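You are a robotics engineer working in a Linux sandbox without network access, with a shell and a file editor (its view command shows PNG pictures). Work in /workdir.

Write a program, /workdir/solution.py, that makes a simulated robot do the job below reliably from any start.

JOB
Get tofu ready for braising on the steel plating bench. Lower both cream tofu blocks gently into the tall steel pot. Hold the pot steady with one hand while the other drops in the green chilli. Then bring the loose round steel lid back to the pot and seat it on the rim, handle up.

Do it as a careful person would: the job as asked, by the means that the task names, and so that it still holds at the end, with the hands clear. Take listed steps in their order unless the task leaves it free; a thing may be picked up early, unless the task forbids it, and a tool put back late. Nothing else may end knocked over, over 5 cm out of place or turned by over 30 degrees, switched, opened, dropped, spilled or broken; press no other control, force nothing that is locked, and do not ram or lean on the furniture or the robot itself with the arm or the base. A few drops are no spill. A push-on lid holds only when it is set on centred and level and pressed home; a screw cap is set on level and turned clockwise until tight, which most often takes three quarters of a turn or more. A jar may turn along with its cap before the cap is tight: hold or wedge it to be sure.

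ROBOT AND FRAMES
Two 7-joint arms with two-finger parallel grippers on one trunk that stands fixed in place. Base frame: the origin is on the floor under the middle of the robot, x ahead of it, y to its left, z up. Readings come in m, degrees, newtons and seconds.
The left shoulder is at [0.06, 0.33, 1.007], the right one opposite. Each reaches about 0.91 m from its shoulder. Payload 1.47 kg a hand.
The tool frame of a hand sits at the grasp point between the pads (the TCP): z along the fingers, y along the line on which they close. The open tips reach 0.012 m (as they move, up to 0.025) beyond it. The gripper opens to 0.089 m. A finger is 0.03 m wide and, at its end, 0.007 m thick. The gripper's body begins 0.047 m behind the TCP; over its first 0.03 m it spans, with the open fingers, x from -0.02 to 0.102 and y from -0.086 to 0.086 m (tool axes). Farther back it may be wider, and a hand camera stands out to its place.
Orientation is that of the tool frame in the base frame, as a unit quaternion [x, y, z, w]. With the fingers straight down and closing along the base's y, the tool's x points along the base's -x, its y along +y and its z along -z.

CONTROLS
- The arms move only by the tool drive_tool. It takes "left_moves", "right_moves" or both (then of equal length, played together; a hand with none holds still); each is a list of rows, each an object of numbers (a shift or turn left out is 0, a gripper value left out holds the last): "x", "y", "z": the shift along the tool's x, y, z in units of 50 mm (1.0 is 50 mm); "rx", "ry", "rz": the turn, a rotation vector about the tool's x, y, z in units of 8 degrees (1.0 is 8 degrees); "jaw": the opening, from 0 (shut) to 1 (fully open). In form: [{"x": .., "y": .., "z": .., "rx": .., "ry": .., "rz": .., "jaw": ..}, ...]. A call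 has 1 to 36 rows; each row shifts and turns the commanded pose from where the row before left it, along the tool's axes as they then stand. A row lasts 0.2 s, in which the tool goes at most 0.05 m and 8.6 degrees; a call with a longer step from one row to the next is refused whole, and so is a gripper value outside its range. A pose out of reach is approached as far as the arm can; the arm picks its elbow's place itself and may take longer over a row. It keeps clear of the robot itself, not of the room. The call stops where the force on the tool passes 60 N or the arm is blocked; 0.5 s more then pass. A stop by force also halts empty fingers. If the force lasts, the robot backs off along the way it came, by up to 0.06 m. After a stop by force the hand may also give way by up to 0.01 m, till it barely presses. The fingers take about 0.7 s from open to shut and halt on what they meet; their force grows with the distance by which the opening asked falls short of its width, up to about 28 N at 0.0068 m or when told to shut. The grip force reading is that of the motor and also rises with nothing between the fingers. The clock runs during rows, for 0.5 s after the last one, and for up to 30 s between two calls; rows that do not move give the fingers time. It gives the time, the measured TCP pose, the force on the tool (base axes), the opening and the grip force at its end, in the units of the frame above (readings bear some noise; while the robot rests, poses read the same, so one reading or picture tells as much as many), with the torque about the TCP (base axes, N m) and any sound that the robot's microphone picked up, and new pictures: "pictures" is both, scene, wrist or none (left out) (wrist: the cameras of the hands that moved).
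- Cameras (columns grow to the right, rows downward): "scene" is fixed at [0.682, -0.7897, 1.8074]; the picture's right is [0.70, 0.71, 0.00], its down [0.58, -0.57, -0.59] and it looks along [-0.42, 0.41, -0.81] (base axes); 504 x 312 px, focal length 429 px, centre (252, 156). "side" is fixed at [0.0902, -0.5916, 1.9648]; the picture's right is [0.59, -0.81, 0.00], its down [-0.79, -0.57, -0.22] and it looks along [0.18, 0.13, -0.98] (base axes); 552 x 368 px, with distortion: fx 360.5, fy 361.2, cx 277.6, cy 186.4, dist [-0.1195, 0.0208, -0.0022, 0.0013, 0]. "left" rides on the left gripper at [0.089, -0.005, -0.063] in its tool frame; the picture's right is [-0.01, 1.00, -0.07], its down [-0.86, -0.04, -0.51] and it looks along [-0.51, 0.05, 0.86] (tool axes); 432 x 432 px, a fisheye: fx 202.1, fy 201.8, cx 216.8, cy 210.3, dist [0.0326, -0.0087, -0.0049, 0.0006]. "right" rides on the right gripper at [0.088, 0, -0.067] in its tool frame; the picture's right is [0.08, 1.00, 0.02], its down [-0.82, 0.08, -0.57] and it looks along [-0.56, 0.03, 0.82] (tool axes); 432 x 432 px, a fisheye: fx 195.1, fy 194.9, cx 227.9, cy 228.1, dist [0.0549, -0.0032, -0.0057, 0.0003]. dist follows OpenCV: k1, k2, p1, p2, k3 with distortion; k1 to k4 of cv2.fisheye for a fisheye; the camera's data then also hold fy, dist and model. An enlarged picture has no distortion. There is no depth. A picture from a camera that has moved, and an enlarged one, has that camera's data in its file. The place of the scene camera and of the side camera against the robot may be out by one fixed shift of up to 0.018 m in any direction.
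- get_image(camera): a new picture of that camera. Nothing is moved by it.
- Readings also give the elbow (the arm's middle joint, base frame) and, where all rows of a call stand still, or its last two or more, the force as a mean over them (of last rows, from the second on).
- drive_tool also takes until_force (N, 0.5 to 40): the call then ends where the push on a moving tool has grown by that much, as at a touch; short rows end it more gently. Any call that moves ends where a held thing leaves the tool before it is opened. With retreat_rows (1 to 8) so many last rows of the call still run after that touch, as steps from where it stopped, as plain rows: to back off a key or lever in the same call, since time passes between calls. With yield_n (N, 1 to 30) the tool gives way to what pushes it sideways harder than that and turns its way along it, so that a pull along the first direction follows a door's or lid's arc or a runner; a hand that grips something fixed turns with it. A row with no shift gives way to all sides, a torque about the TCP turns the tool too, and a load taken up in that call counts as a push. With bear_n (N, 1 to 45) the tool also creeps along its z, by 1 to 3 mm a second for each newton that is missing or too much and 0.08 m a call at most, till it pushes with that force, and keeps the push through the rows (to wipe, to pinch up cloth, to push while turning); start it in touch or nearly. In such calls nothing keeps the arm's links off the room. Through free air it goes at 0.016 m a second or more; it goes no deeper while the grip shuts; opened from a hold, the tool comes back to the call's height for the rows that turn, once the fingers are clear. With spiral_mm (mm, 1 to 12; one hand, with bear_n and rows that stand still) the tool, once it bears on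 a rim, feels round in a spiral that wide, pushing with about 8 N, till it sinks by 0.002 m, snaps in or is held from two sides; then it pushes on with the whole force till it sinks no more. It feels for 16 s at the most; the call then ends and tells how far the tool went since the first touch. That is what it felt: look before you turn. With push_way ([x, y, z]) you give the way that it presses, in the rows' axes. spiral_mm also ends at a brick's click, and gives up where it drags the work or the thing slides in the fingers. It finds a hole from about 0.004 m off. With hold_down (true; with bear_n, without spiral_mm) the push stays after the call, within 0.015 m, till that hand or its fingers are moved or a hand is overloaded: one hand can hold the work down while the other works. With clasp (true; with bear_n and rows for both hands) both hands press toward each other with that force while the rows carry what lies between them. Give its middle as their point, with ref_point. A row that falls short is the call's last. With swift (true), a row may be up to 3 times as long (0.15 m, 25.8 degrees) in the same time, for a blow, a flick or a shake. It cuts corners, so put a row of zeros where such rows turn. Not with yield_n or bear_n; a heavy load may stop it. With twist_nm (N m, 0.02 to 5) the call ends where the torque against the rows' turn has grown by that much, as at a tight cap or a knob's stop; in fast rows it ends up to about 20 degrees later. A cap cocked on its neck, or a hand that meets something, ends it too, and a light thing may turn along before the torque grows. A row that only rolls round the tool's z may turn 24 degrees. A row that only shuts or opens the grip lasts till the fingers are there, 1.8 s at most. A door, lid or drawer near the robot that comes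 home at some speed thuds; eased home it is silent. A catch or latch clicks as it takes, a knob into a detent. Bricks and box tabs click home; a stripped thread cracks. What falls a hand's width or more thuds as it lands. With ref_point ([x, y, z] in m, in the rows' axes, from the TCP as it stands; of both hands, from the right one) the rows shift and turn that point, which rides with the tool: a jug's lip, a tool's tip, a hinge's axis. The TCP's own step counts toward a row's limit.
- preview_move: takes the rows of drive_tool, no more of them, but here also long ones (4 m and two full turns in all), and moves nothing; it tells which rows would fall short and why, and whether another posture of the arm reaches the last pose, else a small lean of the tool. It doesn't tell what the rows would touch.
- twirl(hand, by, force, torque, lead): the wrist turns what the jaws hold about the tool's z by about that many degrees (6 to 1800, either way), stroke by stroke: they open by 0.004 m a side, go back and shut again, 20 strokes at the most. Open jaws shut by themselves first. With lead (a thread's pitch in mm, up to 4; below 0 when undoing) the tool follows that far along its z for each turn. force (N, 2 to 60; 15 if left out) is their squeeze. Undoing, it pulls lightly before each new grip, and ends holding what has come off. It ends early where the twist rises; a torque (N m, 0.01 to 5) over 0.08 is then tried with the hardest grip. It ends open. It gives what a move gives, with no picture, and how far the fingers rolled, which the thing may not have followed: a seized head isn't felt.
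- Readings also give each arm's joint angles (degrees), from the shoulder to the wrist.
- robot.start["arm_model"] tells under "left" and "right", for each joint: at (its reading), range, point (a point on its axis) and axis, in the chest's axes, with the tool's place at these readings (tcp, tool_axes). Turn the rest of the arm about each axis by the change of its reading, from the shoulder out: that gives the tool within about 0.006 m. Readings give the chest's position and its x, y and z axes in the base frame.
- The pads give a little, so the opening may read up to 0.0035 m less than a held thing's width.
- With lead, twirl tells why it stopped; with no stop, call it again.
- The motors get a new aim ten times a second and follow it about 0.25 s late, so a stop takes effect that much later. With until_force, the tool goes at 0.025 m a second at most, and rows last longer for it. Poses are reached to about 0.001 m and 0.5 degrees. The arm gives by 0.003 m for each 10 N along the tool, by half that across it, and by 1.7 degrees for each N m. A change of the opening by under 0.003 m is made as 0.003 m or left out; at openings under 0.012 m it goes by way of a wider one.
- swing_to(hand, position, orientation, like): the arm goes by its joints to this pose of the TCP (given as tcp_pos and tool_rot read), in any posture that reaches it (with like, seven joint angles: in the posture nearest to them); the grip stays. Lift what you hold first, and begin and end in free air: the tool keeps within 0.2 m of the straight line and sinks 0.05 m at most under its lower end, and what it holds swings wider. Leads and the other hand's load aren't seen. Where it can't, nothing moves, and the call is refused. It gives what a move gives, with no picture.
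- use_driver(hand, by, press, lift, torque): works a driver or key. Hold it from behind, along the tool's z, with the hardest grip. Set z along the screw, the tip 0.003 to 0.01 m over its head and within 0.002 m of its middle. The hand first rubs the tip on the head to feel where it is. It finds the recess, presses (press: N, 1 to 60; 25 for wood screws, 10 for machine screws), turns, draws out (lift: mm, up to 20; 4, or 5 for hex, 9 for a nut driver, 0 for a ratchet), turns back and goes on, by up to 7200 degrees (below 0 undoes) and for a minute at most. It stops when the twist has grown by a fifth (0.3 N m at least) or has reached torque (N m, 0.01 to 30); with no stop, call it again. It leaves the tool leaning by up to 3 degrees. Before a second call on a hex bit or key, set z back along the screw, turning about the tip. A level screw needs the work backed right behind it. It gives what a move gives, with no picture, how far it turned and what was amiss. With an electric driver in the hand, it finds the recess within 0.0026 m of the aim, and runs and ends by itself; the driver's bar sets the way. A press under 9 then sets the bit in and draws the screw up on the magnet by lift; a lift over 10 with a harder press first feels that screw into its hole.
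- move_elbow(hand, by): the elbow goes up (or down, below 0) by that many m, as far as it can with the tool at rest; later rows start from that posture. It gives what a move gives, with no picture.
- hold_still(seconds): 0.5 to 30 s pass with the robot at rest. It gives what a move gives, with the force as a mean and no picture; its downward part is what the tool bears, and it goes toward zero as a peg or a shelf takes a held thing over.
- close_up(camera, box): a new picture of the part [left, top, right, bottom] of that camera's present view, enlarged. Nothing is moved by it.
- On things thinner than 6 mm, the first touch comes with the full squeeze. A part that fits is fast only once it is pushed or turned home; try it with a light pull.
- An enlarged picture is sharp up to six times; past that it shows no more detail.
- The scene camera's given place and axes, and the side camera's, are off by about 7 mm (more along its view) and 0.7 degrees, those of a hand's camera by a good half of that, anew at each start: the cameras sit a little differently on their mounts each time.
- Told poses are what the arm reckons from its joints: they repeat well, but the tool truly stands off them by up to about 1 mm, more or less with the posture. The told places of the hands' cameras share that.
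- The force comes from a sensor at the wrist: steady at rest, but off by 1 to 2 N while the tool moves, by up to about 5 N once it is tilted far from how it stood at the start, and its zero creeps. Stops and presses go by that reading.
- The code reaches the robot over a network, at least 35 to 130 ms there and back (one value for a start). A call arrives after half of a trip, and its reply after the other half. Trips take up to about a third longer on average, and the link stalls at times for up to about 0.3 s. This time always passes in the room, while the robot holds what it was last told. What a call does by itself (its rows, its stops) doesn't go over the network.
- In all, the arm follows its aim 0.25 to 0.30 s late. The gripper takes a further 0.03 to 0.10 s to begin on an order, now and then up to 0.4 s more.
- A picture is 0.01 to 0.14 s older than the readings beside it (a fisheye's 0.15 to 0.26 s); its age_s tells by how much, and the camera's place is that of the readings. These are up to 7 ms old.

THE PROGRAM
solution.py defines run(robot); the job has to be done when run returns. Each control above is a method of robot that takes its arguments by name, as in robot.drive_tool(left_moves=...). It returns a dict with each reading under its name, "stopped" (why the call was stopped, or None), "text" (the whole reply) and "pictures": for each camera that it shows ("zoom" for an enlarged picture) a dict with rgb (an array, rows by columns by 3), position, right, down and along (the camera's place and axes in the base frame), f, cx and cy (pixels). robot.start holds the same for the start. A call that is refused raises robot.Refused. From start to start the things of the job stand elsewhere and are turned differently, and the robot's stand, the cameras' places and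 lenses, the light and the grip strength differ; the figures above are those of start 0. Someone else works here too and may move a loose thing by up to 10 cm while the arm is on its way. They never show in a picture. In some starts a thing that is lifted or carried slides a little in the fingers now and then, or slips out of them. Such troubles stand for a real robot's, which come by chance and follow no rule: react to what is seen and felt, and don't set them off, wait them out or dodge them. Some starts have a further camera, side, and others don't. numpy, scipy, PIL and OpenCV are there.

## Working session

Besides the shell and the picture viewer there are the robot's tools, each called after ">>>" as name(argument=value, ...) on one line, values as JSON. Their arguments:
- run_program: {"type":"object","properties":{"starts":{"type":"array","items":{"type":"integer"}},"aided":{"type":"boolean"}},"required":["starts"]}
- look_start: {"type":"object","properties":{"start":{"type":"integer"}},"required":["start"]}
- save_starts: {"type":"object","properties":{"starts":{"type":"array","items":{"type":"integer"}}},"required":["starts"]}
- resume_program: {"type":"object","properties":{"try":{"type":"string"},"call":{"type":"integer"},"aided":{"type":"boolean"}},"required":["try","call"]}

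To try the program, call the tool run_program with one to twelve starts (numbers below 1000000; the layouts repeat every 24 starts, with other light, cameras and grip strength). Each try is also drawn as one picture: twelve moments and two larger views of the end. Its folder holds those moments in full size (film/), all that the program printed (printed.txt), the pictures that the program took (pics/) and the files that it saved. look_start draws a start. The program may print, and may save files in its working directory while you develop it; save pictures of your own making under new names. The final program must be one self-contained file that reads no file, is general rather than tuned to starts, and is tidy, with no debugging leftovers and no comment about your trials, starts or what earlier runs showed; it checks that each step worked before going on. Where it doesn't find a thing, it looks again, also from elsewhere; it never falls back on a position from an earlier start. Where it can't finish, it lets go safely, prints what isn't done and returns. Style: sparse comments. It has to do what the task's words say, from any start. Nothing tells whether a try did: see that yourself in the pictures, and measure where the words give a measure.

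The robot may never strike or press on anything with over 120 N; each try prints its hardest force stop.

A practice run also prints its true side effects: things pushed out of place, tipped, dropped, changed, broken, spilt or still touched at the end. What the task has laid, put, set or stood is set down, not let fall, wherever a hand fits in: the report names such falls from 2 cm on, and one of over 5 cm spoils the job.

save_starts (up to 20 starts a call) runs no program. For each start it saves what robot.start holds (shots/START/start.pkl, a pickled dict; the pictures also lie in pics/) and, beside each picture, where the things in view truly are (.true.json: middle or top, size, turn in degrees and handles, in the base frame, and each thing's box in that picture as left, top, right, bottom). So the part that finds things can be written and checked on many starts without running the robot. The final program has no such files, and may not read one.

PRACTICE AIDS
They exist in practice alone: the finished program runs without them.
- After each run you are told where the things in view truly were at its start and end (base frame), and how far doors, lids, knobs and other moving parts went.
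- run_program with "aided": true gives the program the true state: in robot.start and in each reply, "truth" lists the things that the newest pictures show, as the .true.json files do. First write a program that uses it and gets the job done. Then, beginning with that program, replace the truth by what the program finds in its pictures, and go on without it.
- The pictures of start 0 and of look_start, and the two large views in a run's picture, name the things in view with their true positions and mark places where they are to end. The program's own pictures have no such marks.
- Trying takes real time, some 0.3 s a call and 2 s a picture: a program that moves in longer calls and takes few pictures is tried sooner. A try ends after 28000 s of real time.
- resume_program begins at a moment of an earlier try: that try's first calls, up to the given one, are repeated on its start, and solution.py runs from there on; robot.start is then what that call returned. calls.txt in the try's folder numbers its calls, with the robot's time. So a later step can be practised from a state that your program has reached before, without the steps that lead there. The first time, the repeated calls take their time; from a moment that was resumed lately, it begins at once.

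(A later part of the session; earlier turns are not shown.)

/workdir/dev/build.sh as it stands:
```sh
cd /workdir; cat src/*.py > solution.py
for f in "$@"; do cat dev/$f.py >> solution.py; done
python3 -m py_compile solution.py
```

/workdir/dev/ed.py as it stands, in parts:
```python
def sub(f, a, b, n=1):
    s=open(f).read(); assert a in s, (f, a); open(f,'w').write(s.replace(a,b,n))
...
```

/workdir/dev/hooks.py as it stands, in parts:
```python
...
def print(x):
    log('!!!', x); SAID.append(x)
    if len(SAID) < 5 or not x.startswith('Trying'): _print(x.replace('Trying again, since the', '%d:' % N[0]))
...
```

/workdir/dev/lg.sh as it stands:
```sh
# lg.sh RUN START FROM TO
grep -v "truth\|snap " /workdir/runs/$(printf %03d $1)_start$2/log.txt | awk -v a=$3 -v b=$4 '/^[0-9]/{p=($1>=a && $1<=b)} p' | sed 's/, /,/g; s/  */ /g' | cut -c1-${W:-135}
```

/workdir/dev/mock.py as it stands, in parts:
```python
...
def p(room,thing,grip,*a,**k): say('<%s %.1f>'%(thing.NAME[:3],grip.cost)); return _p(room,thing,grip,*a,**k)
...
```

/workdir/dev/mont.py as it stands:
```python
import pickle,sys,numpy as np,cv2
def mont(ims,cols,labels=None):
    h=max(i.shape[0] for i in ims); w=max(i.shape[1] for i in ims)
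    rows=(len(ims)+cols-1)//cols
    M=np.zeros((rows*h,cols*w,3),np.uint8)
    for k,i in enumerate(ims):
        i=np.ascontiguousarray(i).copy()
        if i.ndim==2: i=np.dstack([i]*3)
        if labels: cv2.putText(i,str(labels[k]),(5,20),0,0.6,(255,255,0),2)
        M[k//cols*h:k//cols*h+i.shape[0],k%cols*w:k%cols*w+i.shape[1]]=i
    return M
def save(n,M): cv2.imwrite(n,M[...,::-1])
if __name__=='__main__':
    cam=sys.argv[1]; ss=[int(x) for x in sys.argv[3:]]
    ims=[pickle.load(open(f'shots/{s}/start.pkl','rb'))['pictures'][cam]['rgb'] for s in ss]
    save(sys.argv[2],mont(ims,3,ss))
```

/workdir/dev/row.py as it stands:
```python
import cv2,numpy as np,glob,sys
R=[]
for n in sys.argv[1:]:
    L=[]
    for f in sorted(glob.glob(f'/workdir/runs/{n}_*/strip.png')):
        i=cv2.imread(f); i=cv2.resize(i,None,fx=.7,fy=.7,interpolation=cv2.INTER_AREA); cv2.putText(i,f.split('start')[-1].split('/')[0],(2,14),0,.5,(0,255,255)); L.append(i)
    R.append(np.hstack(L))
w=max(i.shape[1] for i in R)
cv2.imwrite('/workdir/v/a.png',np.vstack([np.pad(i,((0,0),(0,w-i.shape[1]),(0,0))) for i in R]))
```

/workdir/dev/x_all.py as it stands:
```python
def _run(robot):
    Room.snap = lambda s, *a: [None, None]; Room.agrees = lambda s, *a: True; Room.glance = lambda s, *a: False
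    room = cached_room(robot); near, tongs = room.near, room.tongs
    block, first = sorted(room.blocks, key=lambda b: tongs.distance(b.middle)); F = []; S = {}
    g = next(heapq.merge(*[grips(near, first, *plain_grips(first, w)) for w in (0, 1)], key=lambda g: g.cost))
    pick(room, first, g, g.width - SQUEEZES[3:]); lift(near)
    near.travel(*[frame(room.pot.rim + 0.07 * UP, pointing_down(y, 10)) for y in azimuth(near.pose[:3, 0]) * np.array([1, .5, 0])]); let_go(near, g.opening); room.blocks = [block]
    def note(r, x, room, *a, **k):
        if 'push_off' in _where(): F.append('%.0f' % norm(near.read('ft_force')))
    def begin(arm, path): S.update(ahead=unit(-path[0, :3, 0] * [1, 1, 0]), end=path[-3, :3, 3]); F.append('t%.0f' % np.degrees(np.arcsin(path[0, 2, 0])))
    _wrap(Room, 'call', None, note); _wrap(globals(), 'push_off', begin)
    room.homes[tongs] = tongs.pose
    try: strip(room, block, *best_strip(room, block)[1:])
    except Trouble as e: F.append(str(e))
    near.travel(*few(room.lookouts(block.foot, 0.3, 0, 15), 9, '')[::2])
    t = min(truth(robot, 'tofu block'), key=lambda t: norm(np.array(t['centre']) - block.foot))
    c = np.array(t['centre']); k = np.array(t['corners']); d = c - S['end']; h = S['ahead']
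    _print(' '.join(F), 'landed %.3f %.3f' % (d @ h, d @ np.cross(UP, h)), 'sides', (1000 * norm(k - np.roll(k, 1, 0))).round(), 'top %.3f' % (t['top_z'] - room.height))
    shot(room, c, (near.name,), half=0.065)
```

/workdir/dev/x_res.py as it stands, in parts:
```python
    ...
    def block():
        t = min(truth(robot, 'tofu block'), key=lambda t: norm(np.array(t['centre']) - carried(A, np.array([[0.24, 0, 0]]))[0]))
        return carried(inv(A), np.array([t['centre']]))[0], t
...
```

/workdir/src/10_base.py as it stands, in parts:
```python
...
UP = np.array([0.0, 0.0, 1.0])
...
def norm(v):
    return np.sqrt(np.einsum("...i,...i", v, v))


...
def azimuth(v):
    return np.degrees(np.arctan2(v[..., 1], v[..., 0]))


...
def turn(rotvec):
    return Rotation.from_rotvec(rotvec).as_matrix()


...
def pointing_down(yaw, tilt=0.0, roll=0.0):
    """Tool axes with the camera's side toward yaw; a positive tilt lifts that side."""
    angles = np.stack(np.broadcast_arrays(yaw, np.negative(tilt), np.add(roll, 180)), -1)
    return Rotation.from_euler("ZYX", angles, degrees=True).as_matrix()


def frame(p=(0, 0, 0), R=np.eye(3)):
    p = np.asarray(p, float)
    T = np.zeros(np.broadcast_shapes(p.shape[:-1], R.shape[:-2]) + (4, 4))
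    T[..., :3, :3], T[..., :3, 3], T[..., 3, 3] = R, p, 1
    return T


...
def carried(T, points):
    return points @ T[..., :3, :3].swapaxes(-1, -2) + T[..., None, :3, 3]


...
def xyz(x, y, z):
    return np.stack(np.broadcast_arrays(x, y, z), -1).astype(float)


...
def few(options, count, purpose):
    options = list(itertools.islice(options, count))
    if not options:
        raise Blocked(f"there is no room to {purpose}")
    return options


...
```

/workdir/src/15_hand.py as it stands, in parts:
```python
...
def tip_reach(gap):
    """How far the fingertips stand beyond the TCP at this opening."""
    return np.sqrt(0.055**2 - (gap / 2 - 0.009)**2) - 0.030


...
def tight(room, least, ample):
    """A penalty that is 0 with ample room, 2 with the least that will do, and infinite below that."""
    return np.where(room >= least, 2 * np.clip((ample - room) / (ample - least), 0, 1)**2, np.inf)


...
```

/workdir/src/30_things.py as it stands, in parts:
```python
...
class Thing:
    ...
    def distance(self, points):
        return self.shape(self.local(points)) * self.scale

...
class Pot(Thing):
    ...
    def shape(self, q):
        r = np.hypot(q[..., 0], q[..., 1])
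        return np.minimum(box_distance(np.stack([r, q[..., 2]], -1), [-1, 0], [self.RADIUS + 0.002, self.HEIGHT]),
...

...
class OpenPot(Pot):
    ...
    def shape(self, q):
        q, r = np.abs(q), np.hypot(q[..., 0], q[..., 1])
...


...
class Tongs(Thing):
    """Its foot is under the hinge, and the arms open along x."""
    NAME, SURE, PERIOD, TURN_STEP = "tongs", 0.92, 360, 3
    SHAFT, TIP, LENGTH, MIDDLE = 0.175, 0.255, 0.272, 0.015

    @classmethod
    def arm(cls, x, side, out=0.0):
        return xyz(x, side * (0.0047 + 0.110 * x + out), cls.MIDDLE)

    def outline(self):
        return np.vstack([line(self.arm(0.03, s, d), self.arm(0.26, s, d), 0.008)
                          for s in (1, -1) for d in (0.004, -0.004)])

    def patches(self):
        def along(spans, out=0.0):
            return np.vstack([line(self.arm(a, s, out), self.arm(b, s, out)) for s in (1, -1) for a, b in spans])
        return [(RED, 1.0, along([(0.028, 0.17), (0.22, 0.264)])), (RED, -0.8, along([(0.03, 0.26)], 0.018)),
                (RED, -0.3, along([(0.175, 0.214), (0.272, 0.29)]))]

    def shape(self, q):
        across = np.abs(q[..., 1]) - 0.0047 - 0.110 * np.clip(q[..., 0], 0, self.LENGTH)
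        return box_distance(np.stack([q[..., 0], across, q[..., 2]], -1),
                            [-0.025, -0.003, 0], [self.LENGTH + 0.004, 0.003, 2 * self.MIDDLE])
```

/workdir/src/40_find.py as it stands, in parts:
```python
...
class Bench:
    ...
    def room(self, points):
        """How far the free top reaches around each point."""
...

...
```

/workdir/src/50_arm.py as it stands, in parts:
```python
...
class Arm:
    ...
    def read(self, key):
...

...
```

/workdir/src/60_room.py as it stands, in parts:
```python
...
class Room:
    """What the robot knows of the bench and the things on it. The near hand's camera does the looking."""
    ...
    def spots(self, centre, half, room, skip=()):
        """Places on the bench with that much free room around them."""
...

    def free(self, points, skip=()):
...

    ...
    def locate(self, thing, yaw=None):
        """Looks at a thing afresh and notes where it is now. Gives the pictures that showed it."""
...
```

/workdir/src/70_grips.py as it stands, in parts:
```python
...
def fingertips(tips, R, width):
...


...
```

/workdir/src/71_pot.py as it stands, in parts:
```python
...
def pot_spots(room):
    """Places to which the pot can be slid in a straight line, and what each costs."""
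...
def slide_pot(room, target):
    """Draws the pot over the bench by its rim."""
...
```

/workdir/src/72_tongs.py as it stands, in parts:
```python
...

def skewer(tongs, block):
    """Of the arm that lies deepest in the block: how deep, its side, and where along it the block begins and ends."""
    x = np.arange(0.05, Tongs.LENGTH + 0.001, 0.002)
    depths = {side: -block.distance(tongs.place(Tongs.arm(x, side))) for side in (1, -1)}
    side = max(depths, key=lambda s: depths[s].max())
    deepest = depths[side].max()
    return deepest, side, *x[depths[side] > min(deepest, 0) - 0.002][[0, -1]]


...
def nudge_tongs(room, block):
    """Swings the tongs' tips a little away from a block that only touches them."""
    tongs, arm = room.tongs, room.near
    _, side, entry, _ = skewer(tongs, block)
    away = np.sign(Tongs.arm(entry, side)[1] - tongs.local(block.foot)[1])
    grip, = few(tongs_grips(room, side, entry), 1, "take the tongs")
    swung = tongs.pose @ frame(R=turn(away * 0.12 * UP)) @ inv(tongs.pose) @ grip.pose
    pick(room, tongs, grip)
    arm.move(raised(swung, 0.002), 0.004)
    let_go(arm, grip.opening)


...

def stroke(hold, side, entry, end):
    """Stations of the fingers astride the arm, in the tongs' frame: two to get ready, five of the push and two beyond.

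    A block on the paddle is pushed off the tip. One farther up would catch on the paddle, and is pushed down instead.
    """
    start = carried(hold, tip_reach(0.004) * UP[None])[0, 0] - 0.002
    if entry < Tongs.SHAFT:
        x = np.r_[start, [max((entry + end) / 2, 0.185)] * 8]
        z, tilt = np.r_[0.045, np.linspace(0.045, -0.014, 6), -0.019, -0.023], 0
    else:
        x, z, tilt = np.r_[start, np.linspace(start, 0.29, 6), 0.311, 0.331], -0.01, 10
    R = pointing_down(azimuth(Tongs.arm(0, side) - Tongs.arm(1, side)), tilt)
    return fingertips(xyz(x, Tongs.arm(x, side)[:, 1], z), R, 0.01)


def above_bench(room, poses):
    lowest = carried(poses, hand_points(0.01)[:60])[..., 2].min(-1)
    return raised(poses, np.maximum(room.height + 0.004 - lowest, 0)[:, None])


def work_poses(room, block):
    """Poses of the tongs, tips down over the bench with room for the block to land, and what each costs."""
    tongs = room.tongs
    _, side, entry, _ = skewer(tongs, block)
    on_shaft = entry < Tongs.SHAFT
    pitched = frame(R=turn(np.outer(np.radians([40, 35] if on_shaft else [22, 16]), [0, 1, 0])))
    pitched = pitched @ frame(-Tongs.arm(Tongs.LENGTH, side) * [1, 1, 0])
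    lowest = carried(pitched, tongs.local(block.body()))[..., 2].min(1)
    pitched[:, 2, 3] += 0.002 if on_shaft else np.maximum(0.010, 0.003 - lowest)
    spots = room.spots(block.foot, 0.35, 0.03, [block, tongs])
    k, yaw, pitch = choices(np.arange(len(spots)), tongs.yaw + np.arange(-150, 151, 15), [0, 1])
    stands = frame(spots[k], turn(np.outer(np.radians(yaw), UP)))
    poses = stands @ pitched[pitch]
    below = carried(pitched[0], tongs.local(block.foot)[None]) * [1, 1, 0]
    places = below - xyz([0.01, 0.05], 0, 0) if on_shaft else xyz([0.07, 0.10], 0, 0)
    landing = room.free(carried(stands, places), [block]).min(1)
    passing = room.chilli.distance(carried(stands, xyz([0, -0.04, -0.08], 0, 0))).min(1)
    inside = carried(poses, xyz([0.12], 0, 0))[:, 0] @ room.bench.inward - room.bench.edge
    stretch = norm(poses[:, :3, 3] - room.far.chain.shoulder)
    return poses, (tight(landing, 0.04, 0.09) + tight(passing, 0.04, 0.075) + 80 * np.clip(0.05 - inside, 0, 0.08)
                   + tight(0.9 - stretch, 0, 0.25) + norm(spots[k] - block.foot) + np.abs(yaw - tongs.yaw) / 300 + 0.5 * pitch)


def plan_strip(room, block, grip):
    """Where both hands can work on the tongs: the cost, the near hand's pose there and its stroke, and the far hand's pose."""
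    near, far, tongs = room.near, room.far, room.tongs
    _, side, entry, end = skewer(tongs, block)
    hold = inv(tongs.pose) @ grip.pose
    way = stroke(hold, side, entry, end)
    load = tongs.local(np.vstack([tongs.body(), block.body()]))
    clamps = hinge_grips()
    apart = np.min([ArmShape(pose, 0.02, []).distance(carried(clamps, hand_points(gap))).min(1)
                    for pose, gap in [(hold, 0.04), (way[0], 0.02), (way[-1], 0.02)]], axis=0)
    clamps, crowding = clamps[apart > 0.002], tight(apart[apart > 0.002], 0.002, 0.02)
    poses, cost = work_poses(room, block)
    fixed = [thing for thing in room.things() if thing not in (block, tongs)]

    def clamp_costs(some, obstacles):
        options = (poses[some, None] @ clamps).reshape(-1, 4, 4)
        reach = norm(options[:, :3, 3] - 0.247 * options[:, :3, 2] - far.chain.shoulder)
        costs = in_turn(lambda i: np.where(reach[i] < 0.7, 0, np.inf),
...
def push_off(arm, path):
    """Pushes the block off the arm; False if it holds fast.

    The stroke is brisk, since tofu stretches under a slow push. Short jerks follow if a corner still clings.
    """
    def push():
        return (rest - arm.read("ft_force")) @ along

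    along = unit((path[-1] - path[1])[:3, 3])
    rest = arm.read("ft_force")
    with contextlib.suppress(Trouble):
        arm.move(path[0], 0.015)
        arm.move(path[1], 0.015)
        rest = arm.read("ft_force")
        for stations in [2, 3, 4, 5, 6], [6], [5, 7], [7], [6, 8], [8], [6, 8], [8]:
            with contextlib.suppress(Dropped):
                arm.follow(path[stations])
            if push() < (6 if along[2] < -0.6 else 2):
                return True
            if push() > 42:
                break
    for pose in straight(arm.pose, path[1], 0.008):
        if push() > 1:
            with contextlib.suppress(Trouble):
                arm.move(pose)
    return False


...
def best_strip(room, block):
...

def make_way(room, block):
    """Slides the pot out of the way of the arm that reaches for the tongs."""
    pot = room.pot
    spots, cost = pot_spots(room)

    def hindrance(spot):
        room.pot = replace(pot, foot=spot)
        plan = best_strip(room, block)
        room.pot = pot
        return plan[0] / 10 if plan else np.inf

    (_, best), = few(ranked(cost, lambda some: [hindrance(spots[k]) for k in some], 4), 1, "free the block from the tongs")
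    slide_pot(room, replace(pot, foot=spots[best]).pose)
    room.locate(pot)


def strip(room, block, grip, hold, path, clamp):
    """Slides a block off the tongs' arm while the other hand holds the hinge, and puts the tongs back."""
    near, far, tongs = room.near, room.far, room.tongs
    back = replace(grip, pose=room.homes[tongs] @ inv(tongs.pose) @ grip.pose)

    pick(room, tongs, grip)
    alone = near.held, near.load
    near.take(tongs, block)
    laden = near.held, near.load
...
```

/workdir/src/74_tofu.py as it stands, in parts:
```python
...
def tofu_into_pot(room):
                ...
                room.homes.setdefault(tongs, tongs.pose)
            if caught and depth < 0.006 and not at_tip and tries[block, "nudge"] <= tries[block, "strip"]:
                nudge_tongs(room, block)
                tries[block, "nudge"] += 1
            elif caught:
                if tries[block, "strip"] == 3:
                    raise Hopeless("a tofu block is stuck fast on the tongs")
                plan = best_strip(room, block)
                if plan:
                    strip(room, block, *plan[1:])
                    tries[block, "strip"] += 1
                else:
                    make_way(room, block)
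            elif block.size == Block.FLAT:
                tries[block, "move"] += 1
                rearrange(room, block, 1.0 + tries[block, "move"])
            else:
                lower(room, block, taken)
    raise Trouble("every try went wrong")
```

```bash
cd /workdir && cat dev/t_pl.py dev/ed.py dev/m.sh; cp src/72_tongs.py bak/72_v096.py; cat > dev/e_.py <<'EOF'
from ed import *
sub('72_tongs', "np.radians([40, 35] if on_shaft", "np.radians([54, 47] if on_shaft")
sub('72_tongs', "np.linspace(0.045, -0.014, 6), -0.019, -0.023]", "np.linspace(0.045, -0.02, 6), -0.026, -0.032]")
sub('72_tongs', "(6 if along[2] < -0.6 else 2)", "2")
sub('30_things', "= 0.175, 0.255", "= 0.205, 0.255")
EOF
cd dev; python3 e_.py; cd ..; bash dev/build.sh; cd dev; time python3 t_pl.py 0 1 12 17 18 22 23
```

```text
from mock import *
if len(sys.argv)>1: Tongs.PADDLE=float(sys.argv[1])
ims=[]
for n in (0,1,12,17,18,22,23,3,4,5,8,13,14,19):
    room=world(n); t=room.tongs
    b=min(room.blocks,key=lambda b:t.distance(b.middle)); room.blocks=[b]; t0=time.time()
    plans=list(filter(None,[common.best_strip(room,b)]))
    print(n,' '.join('%.1f(%.0f)'%(p[0],100*(carried(p[2]@inv(p[1].pose)@t.pose,xyz([.12],0,0))[0]@room.bench.inward-room.bench.edge)) for p in plans),'%ds'%(time.time()-t0),end=' | ')
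    u,v=np.meshgrid(np.arange(-.25,.7,.004),np.arange(.42,-.2,-.004))
    I=room.bench.inward; A=np.cross(UP,I)
    P=(v+room.bench.edge)[...,None]*I+u[...,None]*A+room.height*UP
    im=np.zeros(u.shape+(3,),np.uint8); im[room.bench.room(P)>0]=160; im[v<0]=(60,30,30)
    for th,c in ((room.pot,(255,255,255)),(room.chilli,(0,200,0)),(b,(255,255,0)),(t,(255,0,0))): im[th.distance(P+.012*UP)<0.001]=c
    px=lambda p:(int((p@A+.25)/.004),int((.42-(p@I-room.bench.edge))/.004))
    if plans:
        _,g,hold,path,clamp=plans[0]; T=hold@inv(g.pose)@t.pose
        for s in (1,-1): cv2.line(im,*[px(p) for p in carried(T,Tongs.arm(np.array([0,.272]),s))],(255,0,255),2)
        cv2.circle(im,px(carried(T,t.local(b.foot)[None])[0]),6,(255,160,0),-1)
        for p,c in ((clamp,(0,0,255)),(hold,(0,255,255))): cv2.line(im,px(p[:3,3]),px(p[:3,3]-.24*p[:3,2]),c,1)
    ims.append((n,im))
save('/workdir/v/a.png',mont([i for n,i in ims],5,[str(n) for n,i in ims]))
def sub(f, a, b, n=1):
    s=open(f).read(); assert a in s, (f, a); open(f,'w').write(s.replace(a,b,n))
def between(f, a, b, new):
    s=open(f).read(); i=s.index(a); j=s.index(b,i) if b else len(s); open(f,'w').write(s[:i]+new+s[j:])
cd /workdir/dev; k=$1; shift; A=(); B=(); i=0; for n in "$@"; do if (( i++ % 2 )); then B+=($n); else A+=($n); fi; done
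python3 mock.py $k ${A[@]} > /tmp/a.txt 2>&1 & python3 mock.py $k ${B[@]} > /tmp/b.txt 2>&1; wait; cat /tmp/a.txt /tmp/b.txt | grep -v "^trouble" | sort -s -n -k1,1
0 11.6(3) 2s | 1 2.5(11) 1s | 12 4.9(10) 1s | 17 6.3(3) 2s | 18 5.8(3) 1s | 22 4.1(8) 1s | 23 5.0(10) 2s | 3 5.3(4) 1s | 4 2.6(9) 2s | 5 1.9(4) 1s | 8 5.3(4) 1s | 13 2.7(5) 1s | 14 2.3(12) 1s | 19 4.9(3) 2s | Traceback (most recent call last):
  File "/workdir/dev/e_.py", line 2, in <module>
    sub('72_tongs', "np.radians([40, 35] if on_shaft", "np.radians([54, 47] if on_shaft")
    ~~~^^^^^^^^^^^^^^^^^^^^^^^^^^^^^^^^^^^^^^^^^^^^^^^^^^^^^^^^^^^^^^^^^^^^^^^^^^^^^^^^^^
  File "/workdir/dev/ed.py", line 2, in sub
    s=open(f).read(); assert a in s, (f, a); open(f,'w').write(s.replace(a,b,n))
      ~~~~^^^
FileNotFoundError: [Errno 2] No such file or directory: '72_tongs'

real	0m28.259s
user	0m27.201s
sys	0m0.291s
```

```bash
cd /workdir && cat > dev/ed.py <<'EOF'
def _p(f): return f if '/' in f or f.endswith('.py') else f'/workdir/src/{f}.py'
def sub(f, a, b, n=1):
    f=_p(f); s=open(f).read(); assert a in s, (f, a); open(f,'w').write(s.replace(a,b,n))
def between(f, a, b, new):
    f=_p(f); s=open(f).read(); i=s.index(a); j=s.index(b,i) if b else len(s); open(f,'w').write(s[:i]+new+s[j:])
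EOF
cd dev; sed -i 's/^if len(sys.argv)>1: Tongs.PADDLE.*//; s/^for n in (0,1,12,17,18,22,23,3,4,5,8,13,14,19):/for n in list(map(int,sys.argv[1:])) or (0,1,12,17,18,22,23,3,4,5,8,13,14,19):/' t_pl.py
python3 e_.py; cd ..; bash dev/build.sh; cd dev; time python3 t_pl.py 0 1 12 17 18 22 23
```

```text
0 5.7(5) 2s | 1 4.5(8) 2s | 12  3s | 17 2.2(8) 2s | 18 2.8(7) 1s | 22 7.0(5) 2s | 23  5s | 
real	0m21.067s
user	0m20.611s
sys	0m0.184s
```

```bash
cd /workdir && cat > dev/e_.py <<'EOF'
from ed import *
between('72_tongs', 'def stroke(', 'def above_bench', '''def pressing_point(entry, end):
    return max((entry + end) / 2, 0.185)


def stroke(hold, side, entry, end):
    """Stations of the fingers astride the arm, in the tongs' frame: two to get ready, five of the push and two beyond.

    A block on the paddle is pushed off the tip. One farther up would catch on the paddle, and is pushed down instead.
    """
    start = carried(hold, tip_reach(0.004) * UP[None])[0, 0] - 0.002
    if entry < Tongs.SHAFT:
        x = np.r_[start, [pressing_point(entry, end)] * 8]
        z, tilt = np.r_[0.045, np.linspace(0.045, -0.018, 6), -0.025, -0.032], 0
    else:
        x, z, tilt = np.r_[start, np.linspace(start, 0.29, 6), 0.311, 0.331], -0.01, 10
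    R = pointing_down(azimuth(Tongs.arm(0, side) - Tongs.arm(1, side)), tilt)
    return fingertips(xyz(x, Tongs.arm(x, side)[:, 1], z), R, 0.01)


''')
between('72_tongs', '    _, side, entry, _ = skewer(tongs, block)\n    on_shaft', '    pitched = pitched @', '''    _, side, entry, end = skewer(tongs, block)
    on_shaft = entry < Tongs.SHAFT
    pitches = np.radians([36, 42, 48, 54, 60] if on_shaft else [22, 16])
    room_below = (Tongs.LENGTH - pressing_point(entry, end) - 0.016) * np.sin(pitches) - 0.018 * np.cos(pitches)
    pitch_costs = pitches + 250 * np.clip(0.032 - room_below, 0, None) if on_shaft else np.array([0, 0.5])
    pitched = frame(R=turn(np.outer(pitches, [0, 1, 0])))
''')
sub('72_tongs', "np.arange(-150, 151, 15), [0, 1])", "np.arange(-150, 151, 15), np.arange(len(pitches)))")
sub('72_tongs', "/ 300 + 0.5 * pitch)", "/ 300\n                   + pitch_costs[pitch])")
sub('t_pl.py', "'%.1f(%.0f)'%(p[0],", "'%.1f p%.0f (%.0f)'%(p[0],-np.degrees(np.arcsin((p[2]@inv(p[1].pose)@t.pose)[2,0])),")
EOF
cd dev; python3 e_.py; cd ..; bash dev/build.sh; cd dev; time python3 t_pl.py 0 1 12 17 18 22 23
```

```text
0 8.9 p36 (9) 4s | 1 5.5 p48 (9) 3s | 12  5s | 17 3.9 p54 (13) 4s | 18 4.8 p54 (9) 4s | 22 8.1 p48 (8) 4s | 23  7s | 
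real	0m36.023s
user	0m35.066s
sys	0m0.148s
```

```bash
cd /workdir && cat > dev/e_.py <<'EOF'
from ed import *
sub('72_tongs', "-0.025, -0.032], 0\n", "-0.025, -0.032], np.r_[[0] * 7, 4, 8]\n")
sub('72_tongs', "pitches + 250 *", "pitches + 400 *")
EOF
cd dev; python3 e_.py; cd ..; bash dev/build.sh; cd dev; time python3 t_pl.py 0 1 12 17 18 22 23
```

```text
0 11.7 p42 (7) 3s | 1 3.7 p48 (9) 3s | 12 4.1 p48 (10) 2s | 17  4s | 18  4s | 22 6.2 p48 (6) 3s | 23 4.5 p42 (12) 4s | 
real	0m28.127s
user	0m27.290s
sys	0m0.148s
```

```bash
cd /workdir && cat > dev/e_.py <<'EOF'
from ed import *
between('72_tongs', '    plans = []\n    for total, best in itertools.islice(found, 12)', 'def push_off', '''    plan = (np.inf,)
    for total, best in itertools.islice(found, 50):
        if total + 1 > plan[0]:
            break
        start, path = poses[best] @ hold, above_bench(room, poses[best] @ way)
        costs = clamp_costs([best], fixed + [near.shape(pose, 0.02) for pose in (start, path[0], path[-1])])[0]
        if total + costs.min() < plan[0]:
            plan = total + costs.min(), start, path, poses[best] @ clamps[costs.argmin()]
    return plan if np.isfinite(plan[0]) else None


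''')
EOF
cd dev; python3 e_.py; cd ..; bash dev/build.sh; cd dev; time python3 t_pl.py 0 1 12 17 18 22 23
```

```text
0 11.7 p42 (7) 3s | 1 3.7 p48 (9) 3s | 12 4.2 p42 (7) 2s | 17 4.8 p54 (12) 9s | 18 5.2 p48 (7) 6s | 22 6.2 p48 (6) 3s | 23 4.5 p42 (12) 7s | 
real	0m37.795s
user	0m36.994s
sys	0m0.152s
```

View /workdir/v/a.png

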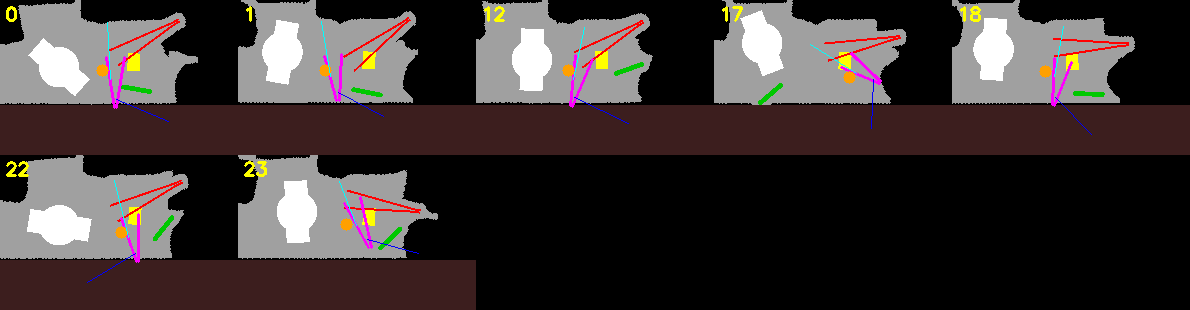

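```bash
cd /workdir && cat > dev/e_.py <<'EOF'
from ed import *
between('72_tongs', '    places = below - xyz', 'def plan_strip', '''    places = carried(stands, below - xyz([0.01, 0.05, 0.10], 0, 0) if on_shaft else xyz([0.07, 0.10, 0.15], 0, 0))
    landing = room.free(places[:, :2], [block]).min(1)
    passing = room.chilli.distance(carried(stands, xyz([0, -0.04, -0.08], 0, 0))).min(1)
    inside = np.stack([places[:, 2], carried(poses, xyz([0.12], 0, 0))[:, 0]]) @ room.bench.inward - room.bench.edge
    stretch = norm(poses[:, :3, 3] - room.far.chain.shoulder)
    risk = tight(landing, 0.04, 0.09) + tight(passing, 0.04, 0.075) + 80 * np.clip(0.05 - inside, 0, 0.08).sum(0)
    effort = tight(0.9 - stretch, 0, 0.25) + norm(spots[k] - block.foot) + np.abs(yaw - tongs.yaw) / 300
    return poses, risk + effort + pitch_costs[pitch]


''')
sub('74_tofu', '''                if plan:
                    strip(room, block, *plan[1:])
                    tries[block, "strip"] += 1
                else:
                    make_way(room, block)
''', '''                if plan and (plan[0] < CRAMPED or tries[pot]):
                    strip(room, block, *plan[1:])
                    tries[block, "strip"] += 1
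                else:
                    tries[pot] += 1
                    make_way(room, block)
''')
sub('72_tongs', 'def skewer(', 'CRAMPED = 9\n\n\ndef skewer(')
sub('x_all.py', "    try: strip(room, block, *best_strip(room, block)[1:])", """    plan = best_strip(room, block)
    if not plan or plan[0] > CRAMPED:
        Room.locate = lambda *a: None; make_way(room, block); plan = best_strip(room, block); F.append('way')
    F.append('c%.1f' % plan[0])
    try: strip(room, block, *plan[1:])""")
sub('t_pl.py', "    print(n,", """    if not plans or plans[0][0]>9:
        def sp(room,T): room.pot.foot=T[:3,3]
        common.slide_pot=sp; room.locate=lambda *a:None; common.make_way(room,b); plans=[common.best_strip(room,b)]; print('way',end=' ')
    print(n,""")
EOF
cd dev; python3 e_.py; cd ..; bash dev/build.sh; cd dev; time python3 t_pl.py; cd ..;  bash dev/build.sh hooks world x_var x_all
```

```text
Still running in the background as job /tmp/bash_jobs.1000/f3c5e4a5ce99 (pid 15052).
```

```bash
cat /tmp/bash_jobs.1000/f3c5e4a5ce99/stdout /tmp/bash_jobs.1000/f3c5e4a5ce99/stderr; ps aux | grep t_pl | head -3; kill -- -$(cat /tmp/bash_jobs.1000/f3c5e4a5ce99/pid)
```

```text
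agent    15077  0.0  0.0   4320  2656 ?        S    00:16   0:00 grep t_pl
```

```bash
cd /workdir && cat > dev/e_.py <<'EOF'
from ed import *
between('72_tongs', 'def make_way', 'def strip(', '''def make_way(room, block):
    """Slides the pot out of the way of the work on the tongs."""
    pot, tried, plans = room.pot, [room.pot.foot], []
    spots, cost = pot_spots(room)
    for k in np.argsort(cost - 4 * norm(spots - block.foot)):
        if len(plans) < 3 and len(tried) < 12 and norm(spots[k] - tried).min() > 0.045:
            tried.append(spots[k])
            room.pot = replace(pot, foot=spots[k])
            plans += [(plan[0] + 3 * cost[k], k) for plan in [best_strip(room, block)] if plan]
    room.pot = pot
    (_, best), = few(sorted(plans), 1, "free the block from the tongs")
    slide_pot(room, replace(pot, foot=spots[best]).pose)
    room.locate(pot)


''')
sub('t_pl.py', "def sp(room,T): room.pot.foot=T[:3,3]", "def sp(room,T): print((T[:3,3]-room.pot.foot).round(2)[:2],end=''); room.pot.foot=T[:3,3]")
EOF
cd dev; python3 e_.py; cd ..; bash dev/build.sh; cd dev; time timeout 500 python3 -u t_pl.py 0 1 12 16 17 18 22 23 3 4 5 8 13 14 19; cd ..;  bash dev/build.sh hooks world x_var x_all
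```

```text
[-0.05 -0.03]way 0 7.7 p60 (14) 20s | 1 3.7 p54 (15) 4s | 12 4.8 p42 (10) 2s | [-0.1 -0.1]way 16 3.8 p22 (8) 6s | 17 4.9 p54 (14) 9s | 18 6.2 p54 (17) 7s | 22 6.6 p60 (18) 3s | 23 5.0 p42 (12) 7s | [-0.05  0.  ]way 3 13.0 p48 (14) 35s | 4 2.6 p22 (9) 1s | 5 1.9 p22 (4) 0s | 8 5.3 p16 (4) 1s | 13 2.7 p22 (5) 0s | 14 2.3 p22 (12) 3s | 19 4.9 p22 (3) 3s | 
real	1m51.045s
user	1m49.225s
sys	0m0.408s
```

```bash
cd /workdir && cat > dev/e_.py <<'EOF'
from ed import *
between('72_tongs', 'def pressing_point', 'def stroke', '')
sub('72_tongs', "def stroke(hold, side, entry, end):", "def stroke(hold, side, middle):")
sub('72_tongs', "    if entry < Tongs.SHAFT:\n        x = np.r_[start, [pressing_point(entry, end)] * 8]", "    if middle < Tongs.SHAFT:\n        x = np.r_[start, [middle] * 8]")
sub('72_tongs', "def work_poses(room, block):", "def work_poses(room, block, side, middle):")
sub('72_tongs', "    tongs = room.tongs\n    _, side, entry, end = skewer(tongs, block)\n    on_shaft = entry < Tongs.SHAFT\n", "    tongs, on_shaft = room.tongs, middle < Tongs.SHAFT\n")
sub('72_tongs', "pressing_point(entry, end) - 0.016", "middle - 0.016")
sub('72_tongs', "    hold = inv(tongs.pose) @ grip.pose\n    way = stroke(hold, side, entry, end)", "    hold, middle = inv(tongs.pose) @ grip.pose, max((entry + end) / 2, 0.185)\n    way = stroke(hold, side, middle)")
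sub('72_tongs', "work_poses(room, block)\n", "work_poses(room, block, side, middle)\n")
sub('30_things', "= 0.205, 0.255", "= 0.219, 0.255")
EOF
cd dev; python3 e_.py; cd ..; bash dev/build.sh hooks world x_var x_all
```

```text
(no output)
```

>>> run_program(starts=[120,121,132,137,138,142,143], aided=true)

```text
start 120: the program ran to its end; ended at 125 s after 52 calls; force stops 0; side effects: none; picture: runs/097_start120/film.png
truly, at the start (base frame, m): tofu block middle [0.524, -0.366, 0.834]; soup pot middle [0.385, -0.459, 0.909], turned 83.0 degrees; tofu block middle [0.623, -0.277, 0.834]; chilli middle [0.562, -0.183, 0.829], turned -128.0 degrees; pot lid middle [0.065, -0.669, 0.839], turned -112.0 degrees
truly, at the end (base frame, m): tofu block middle [0.349, -0.474, 0.849]; soup pot middle [0.339, -0.484, 0.909], turned 84.0 degrees; tofu block middle [0.636, -0.143, 0.834]; chilli middle [0.562, -0.183, 0.829], turned -128.0 degrees; pot lid middle [0.065, -0.669, 0.839], turned -112.0 degrees; side plate middle [0.772, 0.0, 0.854], turned 111.0 degrees; side plate middle [0.772, 0.0, 0.843], turned -107.0 degrees; side plate middle [0.773, -0.001, 0.832], turned 106.0 degrees; tongs middle [0.716, -0.329, 0.834], turned -168.0 degrees; sizzle board middle [0.927, -0.18, 0.927], turned 152.0 degrees; sizzle board middle [0.926, -0.179, 0.903], turned 151.0 degrees; sizzle board middle [0.926, -0.18, 0.879], turned 151.0 degrees; sizzle board middle [0.925, -0.18, 0.855], turned 151.0 degrees; sizzle board middle [0.926, -0.179, 0.831], turned 151.0 degrees; induction plate heat dial middle [0.636, -0.492, 0.855], turned to 210.0 degrees (shut 210.0, open 0.0); rice bowl middle [0.905, 0.103, 0.857], turned -25.0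 degrees
truly, parts that move: induction plate heat dial turns from 210 (shut) to 0 (open) degrees: 210 at the start, 210 to 210 on the way, 210 at the end; microwave time dial turns from 0 (shut) to 330 (open) degrees: 0 at the start, 0 to 0 on the way, 0 at the end
way c7.7 t59 1 1 13 8 1 landed -0.042 -0.054 sides [48. 67. 48. 68.] top 0.040

start 121: the program ran to its end; ended at 90 s after 39 calls; force stops 0; side effects: none; picture: runs/097_start121/film.png
truly, at the start (base frame, m): tofu block middle [0.534, -0.345, 0.827]; soup pot middle [0.403, -0.518, 0.902], turned 144.0 degrees; tofu block middle [0.629, -0.252, 0.827]; chilli middle [0.536, -0.165, 0.822], turned -124.0 degrees; pot lid middle [0.159, -0.637, 0.832], turned 115.0 degrees
truly, at the end (base frame, m): tofu block middle [0.413, -0.509, 0.843]; soup pot middle [0.403, -0.518, 0.902], turned 144.0 degrees; tofu block middle [0.6, -0.255, 0.791]; chilli middle [0.536, -0.165, 0.822], turned -124.0 degrees; pot lid middle [0.159, -0.637, 0.832], turned 115.0 degrees; tongs middle [0.704, -0.296, 0.828], turned -172.0 degrees; side plate middle [0.762, -0.002, 0.847], turned -151.0 degrees; side plate middle [0.762, -0.002, 0.836], turned -9.0 degrees; side plate middle [0.763, -0.001, 0.825], turned -156.0 degrees; induction plate heat dial middle [0.652, -0.466, 0.849], turned to 210.0 degrees (shut 210.0, open 0.0); sizzle board middle [0.945, -0.114, 0.92], turned 155.0 degrees; sizzle board middle [0.944, -0.114, 0.896], turned 154.0 degrees; side plate middle [0.527, -0.257, 0.658], turned -160.0 degrees; sizzle board middle [0.944, -0.115, 0.872], turned 154.0 degrees; side plate middle [0.527, -0.258, 0.647], turned 117.0 degrees; sizzle board middle [0.944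, -0.115, 0.848], turned 154.0 degrees
truly, parts that move: induction plate heat dial turns from 210 (shut) to 0 (open) degrees: 210 at the start, 210 to 210 on the way, 210 at the end
c3.7 t54 1 1 1 landed 0.051 -0.026 sides [79. 40. 81. 40.] top 0.029

start 132: the program ran to its end; ended at 90 s after 43 calls; force stops 0; side effects: none; picture: runs/097_start132/film.png
truly, at the start (base frame, m): tofu block middle [0.508, -0.411, 0.844]; soup pot middle [0.401, -0.507, 0.919], turned -47.0 degrees; tofu block middle [0.612, -0.323, 0.845]; chilli middle [0.673, -0.225, 0.839], turned -160.0 degrees; pot lid middle [0.1, -0.675, 0.849], turned -179.0 degrees
truly, at the end (base frame, m): tofu block middle [0.427, -0.485, 0.86]; soup pot middle [0.401, -0.507, 0.919], turned -47.0 degrees; tofu block middle [0.458, -0.337, 0.854]; chilli middle [0.673, -0.225, 0.839], turned -160.0 degrees; pot lid middle [0.1, -0.675, 0.849], turned -179.0 degrees; induction plate heat dial middle [0.618, -0.539, 0.866], turned to 210.0 degrees (shut 210.0, open 0.0); tongs middle [0.681, -0.376, 0.844], turned -170.0 degrees; rice bowl middle [0.404, -0.427, 0.641], turned -9.0 degrees; rice bowl middle [0.404, -0.426, 0.627], turned -127.0 degrees; rice bowl middle [0.404, -0.427, 0.613], turned -150.0 degrees
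truly, parts that move: induction plate heat dial turns from 210 (shut) to 0 (open) degrees: 210 at the start, 210 to 210 on the way, 210 at the end
c4.8 t42 1 1 2 landed -0.058 -0.023 sides [28. 71. 32. 68.] top 0.049

start 137: the program ran to its end; ended at 97 s after 43 calls; force stops 0; side effects: none; picture: runs/097_start137/film.png
truly, at the start (base frame, m): tofu block middle [0.521, -0.342, 0.841]; soup pot middle [0.424, -0.532, 0.916], turned 113.0 degrees; tofu block middle [0.615, -0.251, 0.841]; chilli middle [0.301, -0.364, 0.836], turned 3.0 degrees; pot lid middle [0.115, -0.644, 0.846], turned 74.0 degrees
truly, at the end (base frame, m): tofu block middle [0.409, -0.512, 0.847]; soup pot middle [0.424, -0.532, 0.916], turned 113.0 degrees; tofu block middle [0.575, -0.203, 0.841]; chilli middle [0.301, -0.364, 0.836], turned 3.0 degrees; pot lid middle [0.115, -0.644, 0.846], turned 74.0 degrees; tongs middle [0.713, -0.267, 0.841], turned -148.0 degrees; side plate middle [0.749, 0.008, 0.861], turned 120.0 degrees; side plate middle [0.749, 0.007, 0.85], turned -98.0 degrees; side plate middle [0.75, 0.007, 0.839], turned 115.0 degrees; induction plate heat dial middle [0.638, -0.464, 0.862], turned to 210.0 degrees (shut 210.0, open 0.0); sizzle board middle [0.936, -0.117, 0.934], turned 154.0 degrees; sizzle board middle [0.935, -0.116, 0.91], turned 153.0 degrees; sizzle board middle [0.935, -0.117, 0.886], turned 153.0 degrees; sizzle board middle [0.935, -0.117, 0.862], turned 154.0 degrees; sizzle board middle [0.935, -0.116, 0.838], turned 153.0 degrees
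truly, parts that move: induction plate heat dial turns from 210 (shut) to 0 (open) degrees: 210 at the start, 210 to 210 on the way, 210 at the end
c4.9 t54 0 0 1 landed -0.005 -0.034 sides [48. 69. 48. 71.] top 0.030

start 138: the program ran to its end; ended at 91 s after 40 calls; force stops 0; side effects: none; picture: runs/097_start138/film.png
truly, at the start (base frame, m): tofu block middle [0.531, -0.388, 0.826]; soup pot middle [0.434, -0.552, 0.901], turned 139.0 degrees; tofu block middle [0.621, -0.294, 0.827]; chilli middle [0.574, -0.16, 0.821], turned 47.0 degrees; pot lid middle [0.192, -0.633, 0.831], turned 160.0 degrees
truly, at the end (base frame, m): tofu block middle [0.445, -0.542, 0.842]; soup pot middle [0.434, -0.552, 0.901], turned 139.0 degrees; tofu block middle [0.628, -0.219, 0.826]; chilli middle [0.574, -0.16, 0.821], turned 47.0 degrees; pot lid middle [0.192, -0.633, 0.831], turned 160.0 degrees; tongs middle [0.72, -0.304, 0.826], turned -137.0 degrees; side plate middle [0.754, -0.04, 0.846], turned -165.0 degrees; side plate middle [0.755, -0.04, 0.835], turned -23.0 degrees; side plate middle [0.756, -0.039, 0.825], turned -170.0 degrees; induction plate heat dial middle [0.65, -0.508, 0.848], turned to 210.0 degrees (shut 210.0, open 0.0); sizzle board middle [0.94, -0.154, 0.919], turned 155.0 degrees; sizzle board middle [0.939, -0.153, 0.895], turned 155.0 degrees; sizzle board middle [0.939, -0.154, 0.871], turned 154.0 degrees; sizzle board middle [0.939, -0.154, 0.847], turned 155.0 degrees; sizzle board middle [0.94, -0.153, 0.823], turned 155.0 degrees; sizzle board middle [0.718, -0.106, 0.609], turned -146.0 degrees
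truly, parts that move: induction plate heat dial turns from 210 (shut) to 0 (open) degrees: 210 at the start, 210 to 210 on the way, 210 at the end
c6.2 t54 1 1 2 landed -0.034 -0.030 sides [74. 47. 72. 49.] top 0.030

start 142: the program ran to its end; ended at 89 s after 41 calls; force stops 0; side effects: none; picture: runs/097_start142/film.png
truly, at the start (base frame, m): tofu block middle [0.57, -0.284, 0.839]; soup pot middle [0.43, -0.391, 0.915], turned 58.0 degrees; tofu block middle [0.656, -0.186, 0.84]; chilli middle [0.694, -0.07, 0.835], turned 177.0 degrees; pot lid middle [0.234, -0.567, 0.845], turned 61.0 degrees
truly, at the end (base frame, m): tofu block middle [0.437, -0.367, 0.845]; soup pot middle [0.43, -0.391, 0.915], turned 58.0 degrees; tofu block middle [0.632, -0.151, 0.839]; chilli middle [0.694, -0.07, 0.835], turned 177.0 degrees; pot lid middle [0.234, -0.567, 0.845], turned 61.0 degrees; tongs middle [0.741, -0.213, 0.84], turned -156.0 degrees; induction plate heat dial middle [0.697, -0.395, 0.861], turned to 210.0 degrees (shut 210.0, open 0.0); side plate middle [0.751, 0.086, 0.86], turned 114.0 degrees; side plate middle [0.751, 0.085, 0.849], turned -104.0 degrees; side plate middle [0.752, 0.085, 0.838], turned 109.0 degrees; side plate middle [0.547, -0.187, 0.67], turned -131.0 degrees; sizzle board middle [0.965, 0.001, 0.932], turned 177.0 degrees; side plate middle [0.548, -0.188, 0.648], turned 134.0 degrees; sizzle board middle [0.964, 0.001, 0.908], turned 177.0 degrees; sizzle board middle [0.964, 0.0, 0.884], turned 177.0 degrees; side plate middle [0.548, -0.188, 0.626], turned -83.0 degrees
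truly, parts that move: induction plate heat dial turns from 210 (shut) to 0 (open) degrees: 210 at the start, 210 to 210 on the way, 210 at the end
c6.6 t59 0 0 11 1 landed -0.018 -0.014 sides [69. 49. 68. 48.] top 0.032

start 143: the program ran to its end; ended at 92 s after 42 calls; force stops 0; side effects: none; picture: runs/097_start143/film.png
truly, at the start (base frame, m): tofu block middle [0.559, -0.263, 0.843]; soup pot middle [0.475, -0.398, 0.918], turned -41.0 degrees; tofu block middle [0.638, -0.16, 0.843]; chilli middle [0.624, -0.041, 0.838], turned -172.0 degrees; pot lid middle [0.193, -0.636, 0.848], turned 88.0 degrees
truly, at the end (base frame, m): tofu block middle [0.484, -0.383, 0.858]; soup pot middle [0.475, -0.398, 0.918], turned -41.0 degrees; tofu block middle [0.486, -0.14, 0.843]; chilli middle [0.624, -0.041, 0.838], turned -172.0 degrees; pot lid middle [0.193, -0.636, 0.848], turned 88.0 degrees; tongs middle [0.715, -0.164, 0.843], turned -119.0 degrees; induction plate heat dial middle [0.691, -0.368, 0.865], turned to 210.0 degrees (shut 210.0, open 0.0); side plate middle [0.715, 0.113, 0.863], turned 119.0 degrees; side plate middle [0.715, 0.113, 0.852], turned -99.0 degrees; side plate middle [0.716, 0.112, 0.841], turned 115.0 degrees
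truly, parts that move: induction plate heat dial turns from 210 (shut) to 0 (open) degrees: 210 at the start, 210 to 210 on the way, 210 at the end
c5.0 t42 1 1 1 landed -0.098 -0.073 sides [48. 70. 47. 72.] top 0.029
```

```bash
cd /workdir && python3 dev/row.py 097; W=170 bash dev/lg.sh 97 121 20 60; grep truth runs/097_start121/log.txt | tail -1
```

```text
20 55s jaw l[0.6732,-0.1347,1.0031] F[-0.2,0.1,0.1] g17.9/27.5 q[28,34,8,83,-111,10,151] 
21 57s jaw r[0.6498,-0.1978,0.9433] F[0.2,0.3,-0.1] g10.1/0.1 q[-28,32,24,101,69,69,-123] 
22 58s push_off/move r[0.6479,-0.2228,0.9759] F[0.0,-0.1,-0.8] g10.1/0.0 q[-22,24,19,97,51,67,-106] 
23 60s push_off/move r[0.6337,-0.2651,0.9148] F[0.8,0.5,0.2] g10.1/0.1 q[-26,28,17,101,51,66,-114] 
24 62s push_off r[0.6409,-0.2149,0.878] F[0.7,0.2,-0.2] g10.1/0.1 q[-21,31,19,102,53,58,-115] 
25 63s jaw r[0.6407,-0.2148,0.8779] F[0.5,0.1,-0.2] g35.9/0.1 q[-21,31,19,102,53,58,-115] 
26 67s regrip/feel/move r[0.65,-0.1973,0.9447] F[0.3,0.2,-0.3] g35.9/0.0 q[-29,33,25,101,68,69,-122] 
27 69s regrip/jaw r[0.6501,-0.1974,0.9447] F[0.7,0.4,-0.4] g3.9/26.1 q[-29,33,25,101,68,69,-122] 
28 70s withdraw/jaw l[0.6732,-0.1346,1.0028] F[0.0,0.2,-0.4] g55.4/0.0 q[28,34,8,83,-111,11,150] 
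29 72s withdraw/move l[0.6238,-0.1104,1.0265] F[-0.1,0.1,-0.4] g55.4/0.0 q[27,22,9,97,-115,12,156] 
30 76s withdraw/park/travel l[0.3287,0.3292,1.2461] F[0.0,0.0,-0.3] g55.4/0.1 q[0,-28,0,95,0,112,10] 
31 78s lift/move r[0.6499,-0.1976,0.9905] F[0.5,0.5,-2.6] g3.9/25.1 q[-30,28,26,100,68,71,-118] 
32 82s set_down/travel r[0.6997,-0.2581,0.8832] F[0.3,0.4,-2.3] g3.9/25.9 q[6,25,0,104,-3,30,8] 
33 85s set_down/feel/move r[0.6994,-0.259,0.8498] F[1.1,0.5,-0.3] g3.9/26.0 q[6,29,0,104,-3,26,8] TOUCH
34 86s set_down/let_go/jaw r[0.6992,-0.259,0.8485] F[0.6,0.2,-0.4] g21.8/0.0 q[7,29,0,105,-4,25,8] 
35 87s set_down/let_go/move r[0.6993,-0.2592,0.9086] F[0.6,0.1,-0.2] g21.8/0.1 q[6,23,0,102,-3,33,8] 
36 89s travel r[0.5797,-0.156,1.027] F[0.5,-0.2,-0.3] g21.8/0.1 q[15,2,5,108,-6,54,21] 
cpu 5.466913072
```

View /workdir/v/a.png

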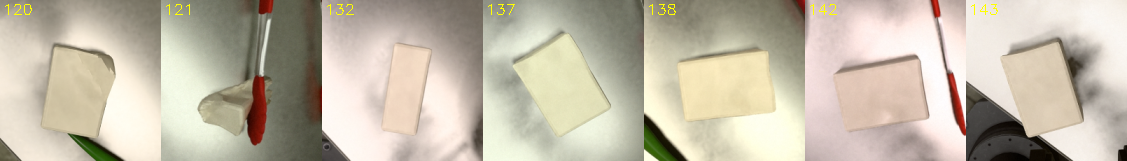

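```bash
cd /workdir && ls runs/097_start121/film; cat dev/show.py; python3 - <<'EOF'
import cv2,glob,numpy as np
fs=sorted(glob.glob('/workdir/runs/097_start121/film/*.png'))
print([cv2.imread(f).shape for f in fs][:3])
L=[]
for f in fs[7:12]:
    i=cv2.imread(f); h,w=i.shape[:2]; L.append(cv2.resize(i[int(.15*h):int(.75*h),int(.35*w):int(.85*w)],(360,270)))
cv2.imwrite('/workdir/v/a.png',np.hstack(L[1:]))
EOF
```

```text
00_0s.png
01_7s.png
02_21s.png
03_32s.png
04_38s.png
05_44s.png
06_55s.png
07_62s.png
08_67s.png
09_76s.png
10_87s.png
11_90s.png
import sys,cv2,numpy as np
sys.path.insert(0,'dev')
from mont import mont,save
out=sys.argv[1]; cols=int(sys.argv[2]); size=int(sys.argv[3])
ims=[]
for f in sys.argv[4:]:
    i=cv2.imread(f)[...,::-1]; k=size/max(i.shape[:2]); ims.append(cv2.resize(i,None,fx=k,fy=k,interpolation=cv2.INTER_AREA if k<1 else cv2.INTER_CUBIC))
save(out,mont(ims,cols,[f.split('/')[-1][:-4] for f in sys.argv[4:]]))
[(400, 640, 3), (400, 640, 3), (400, 640, 3)]
```

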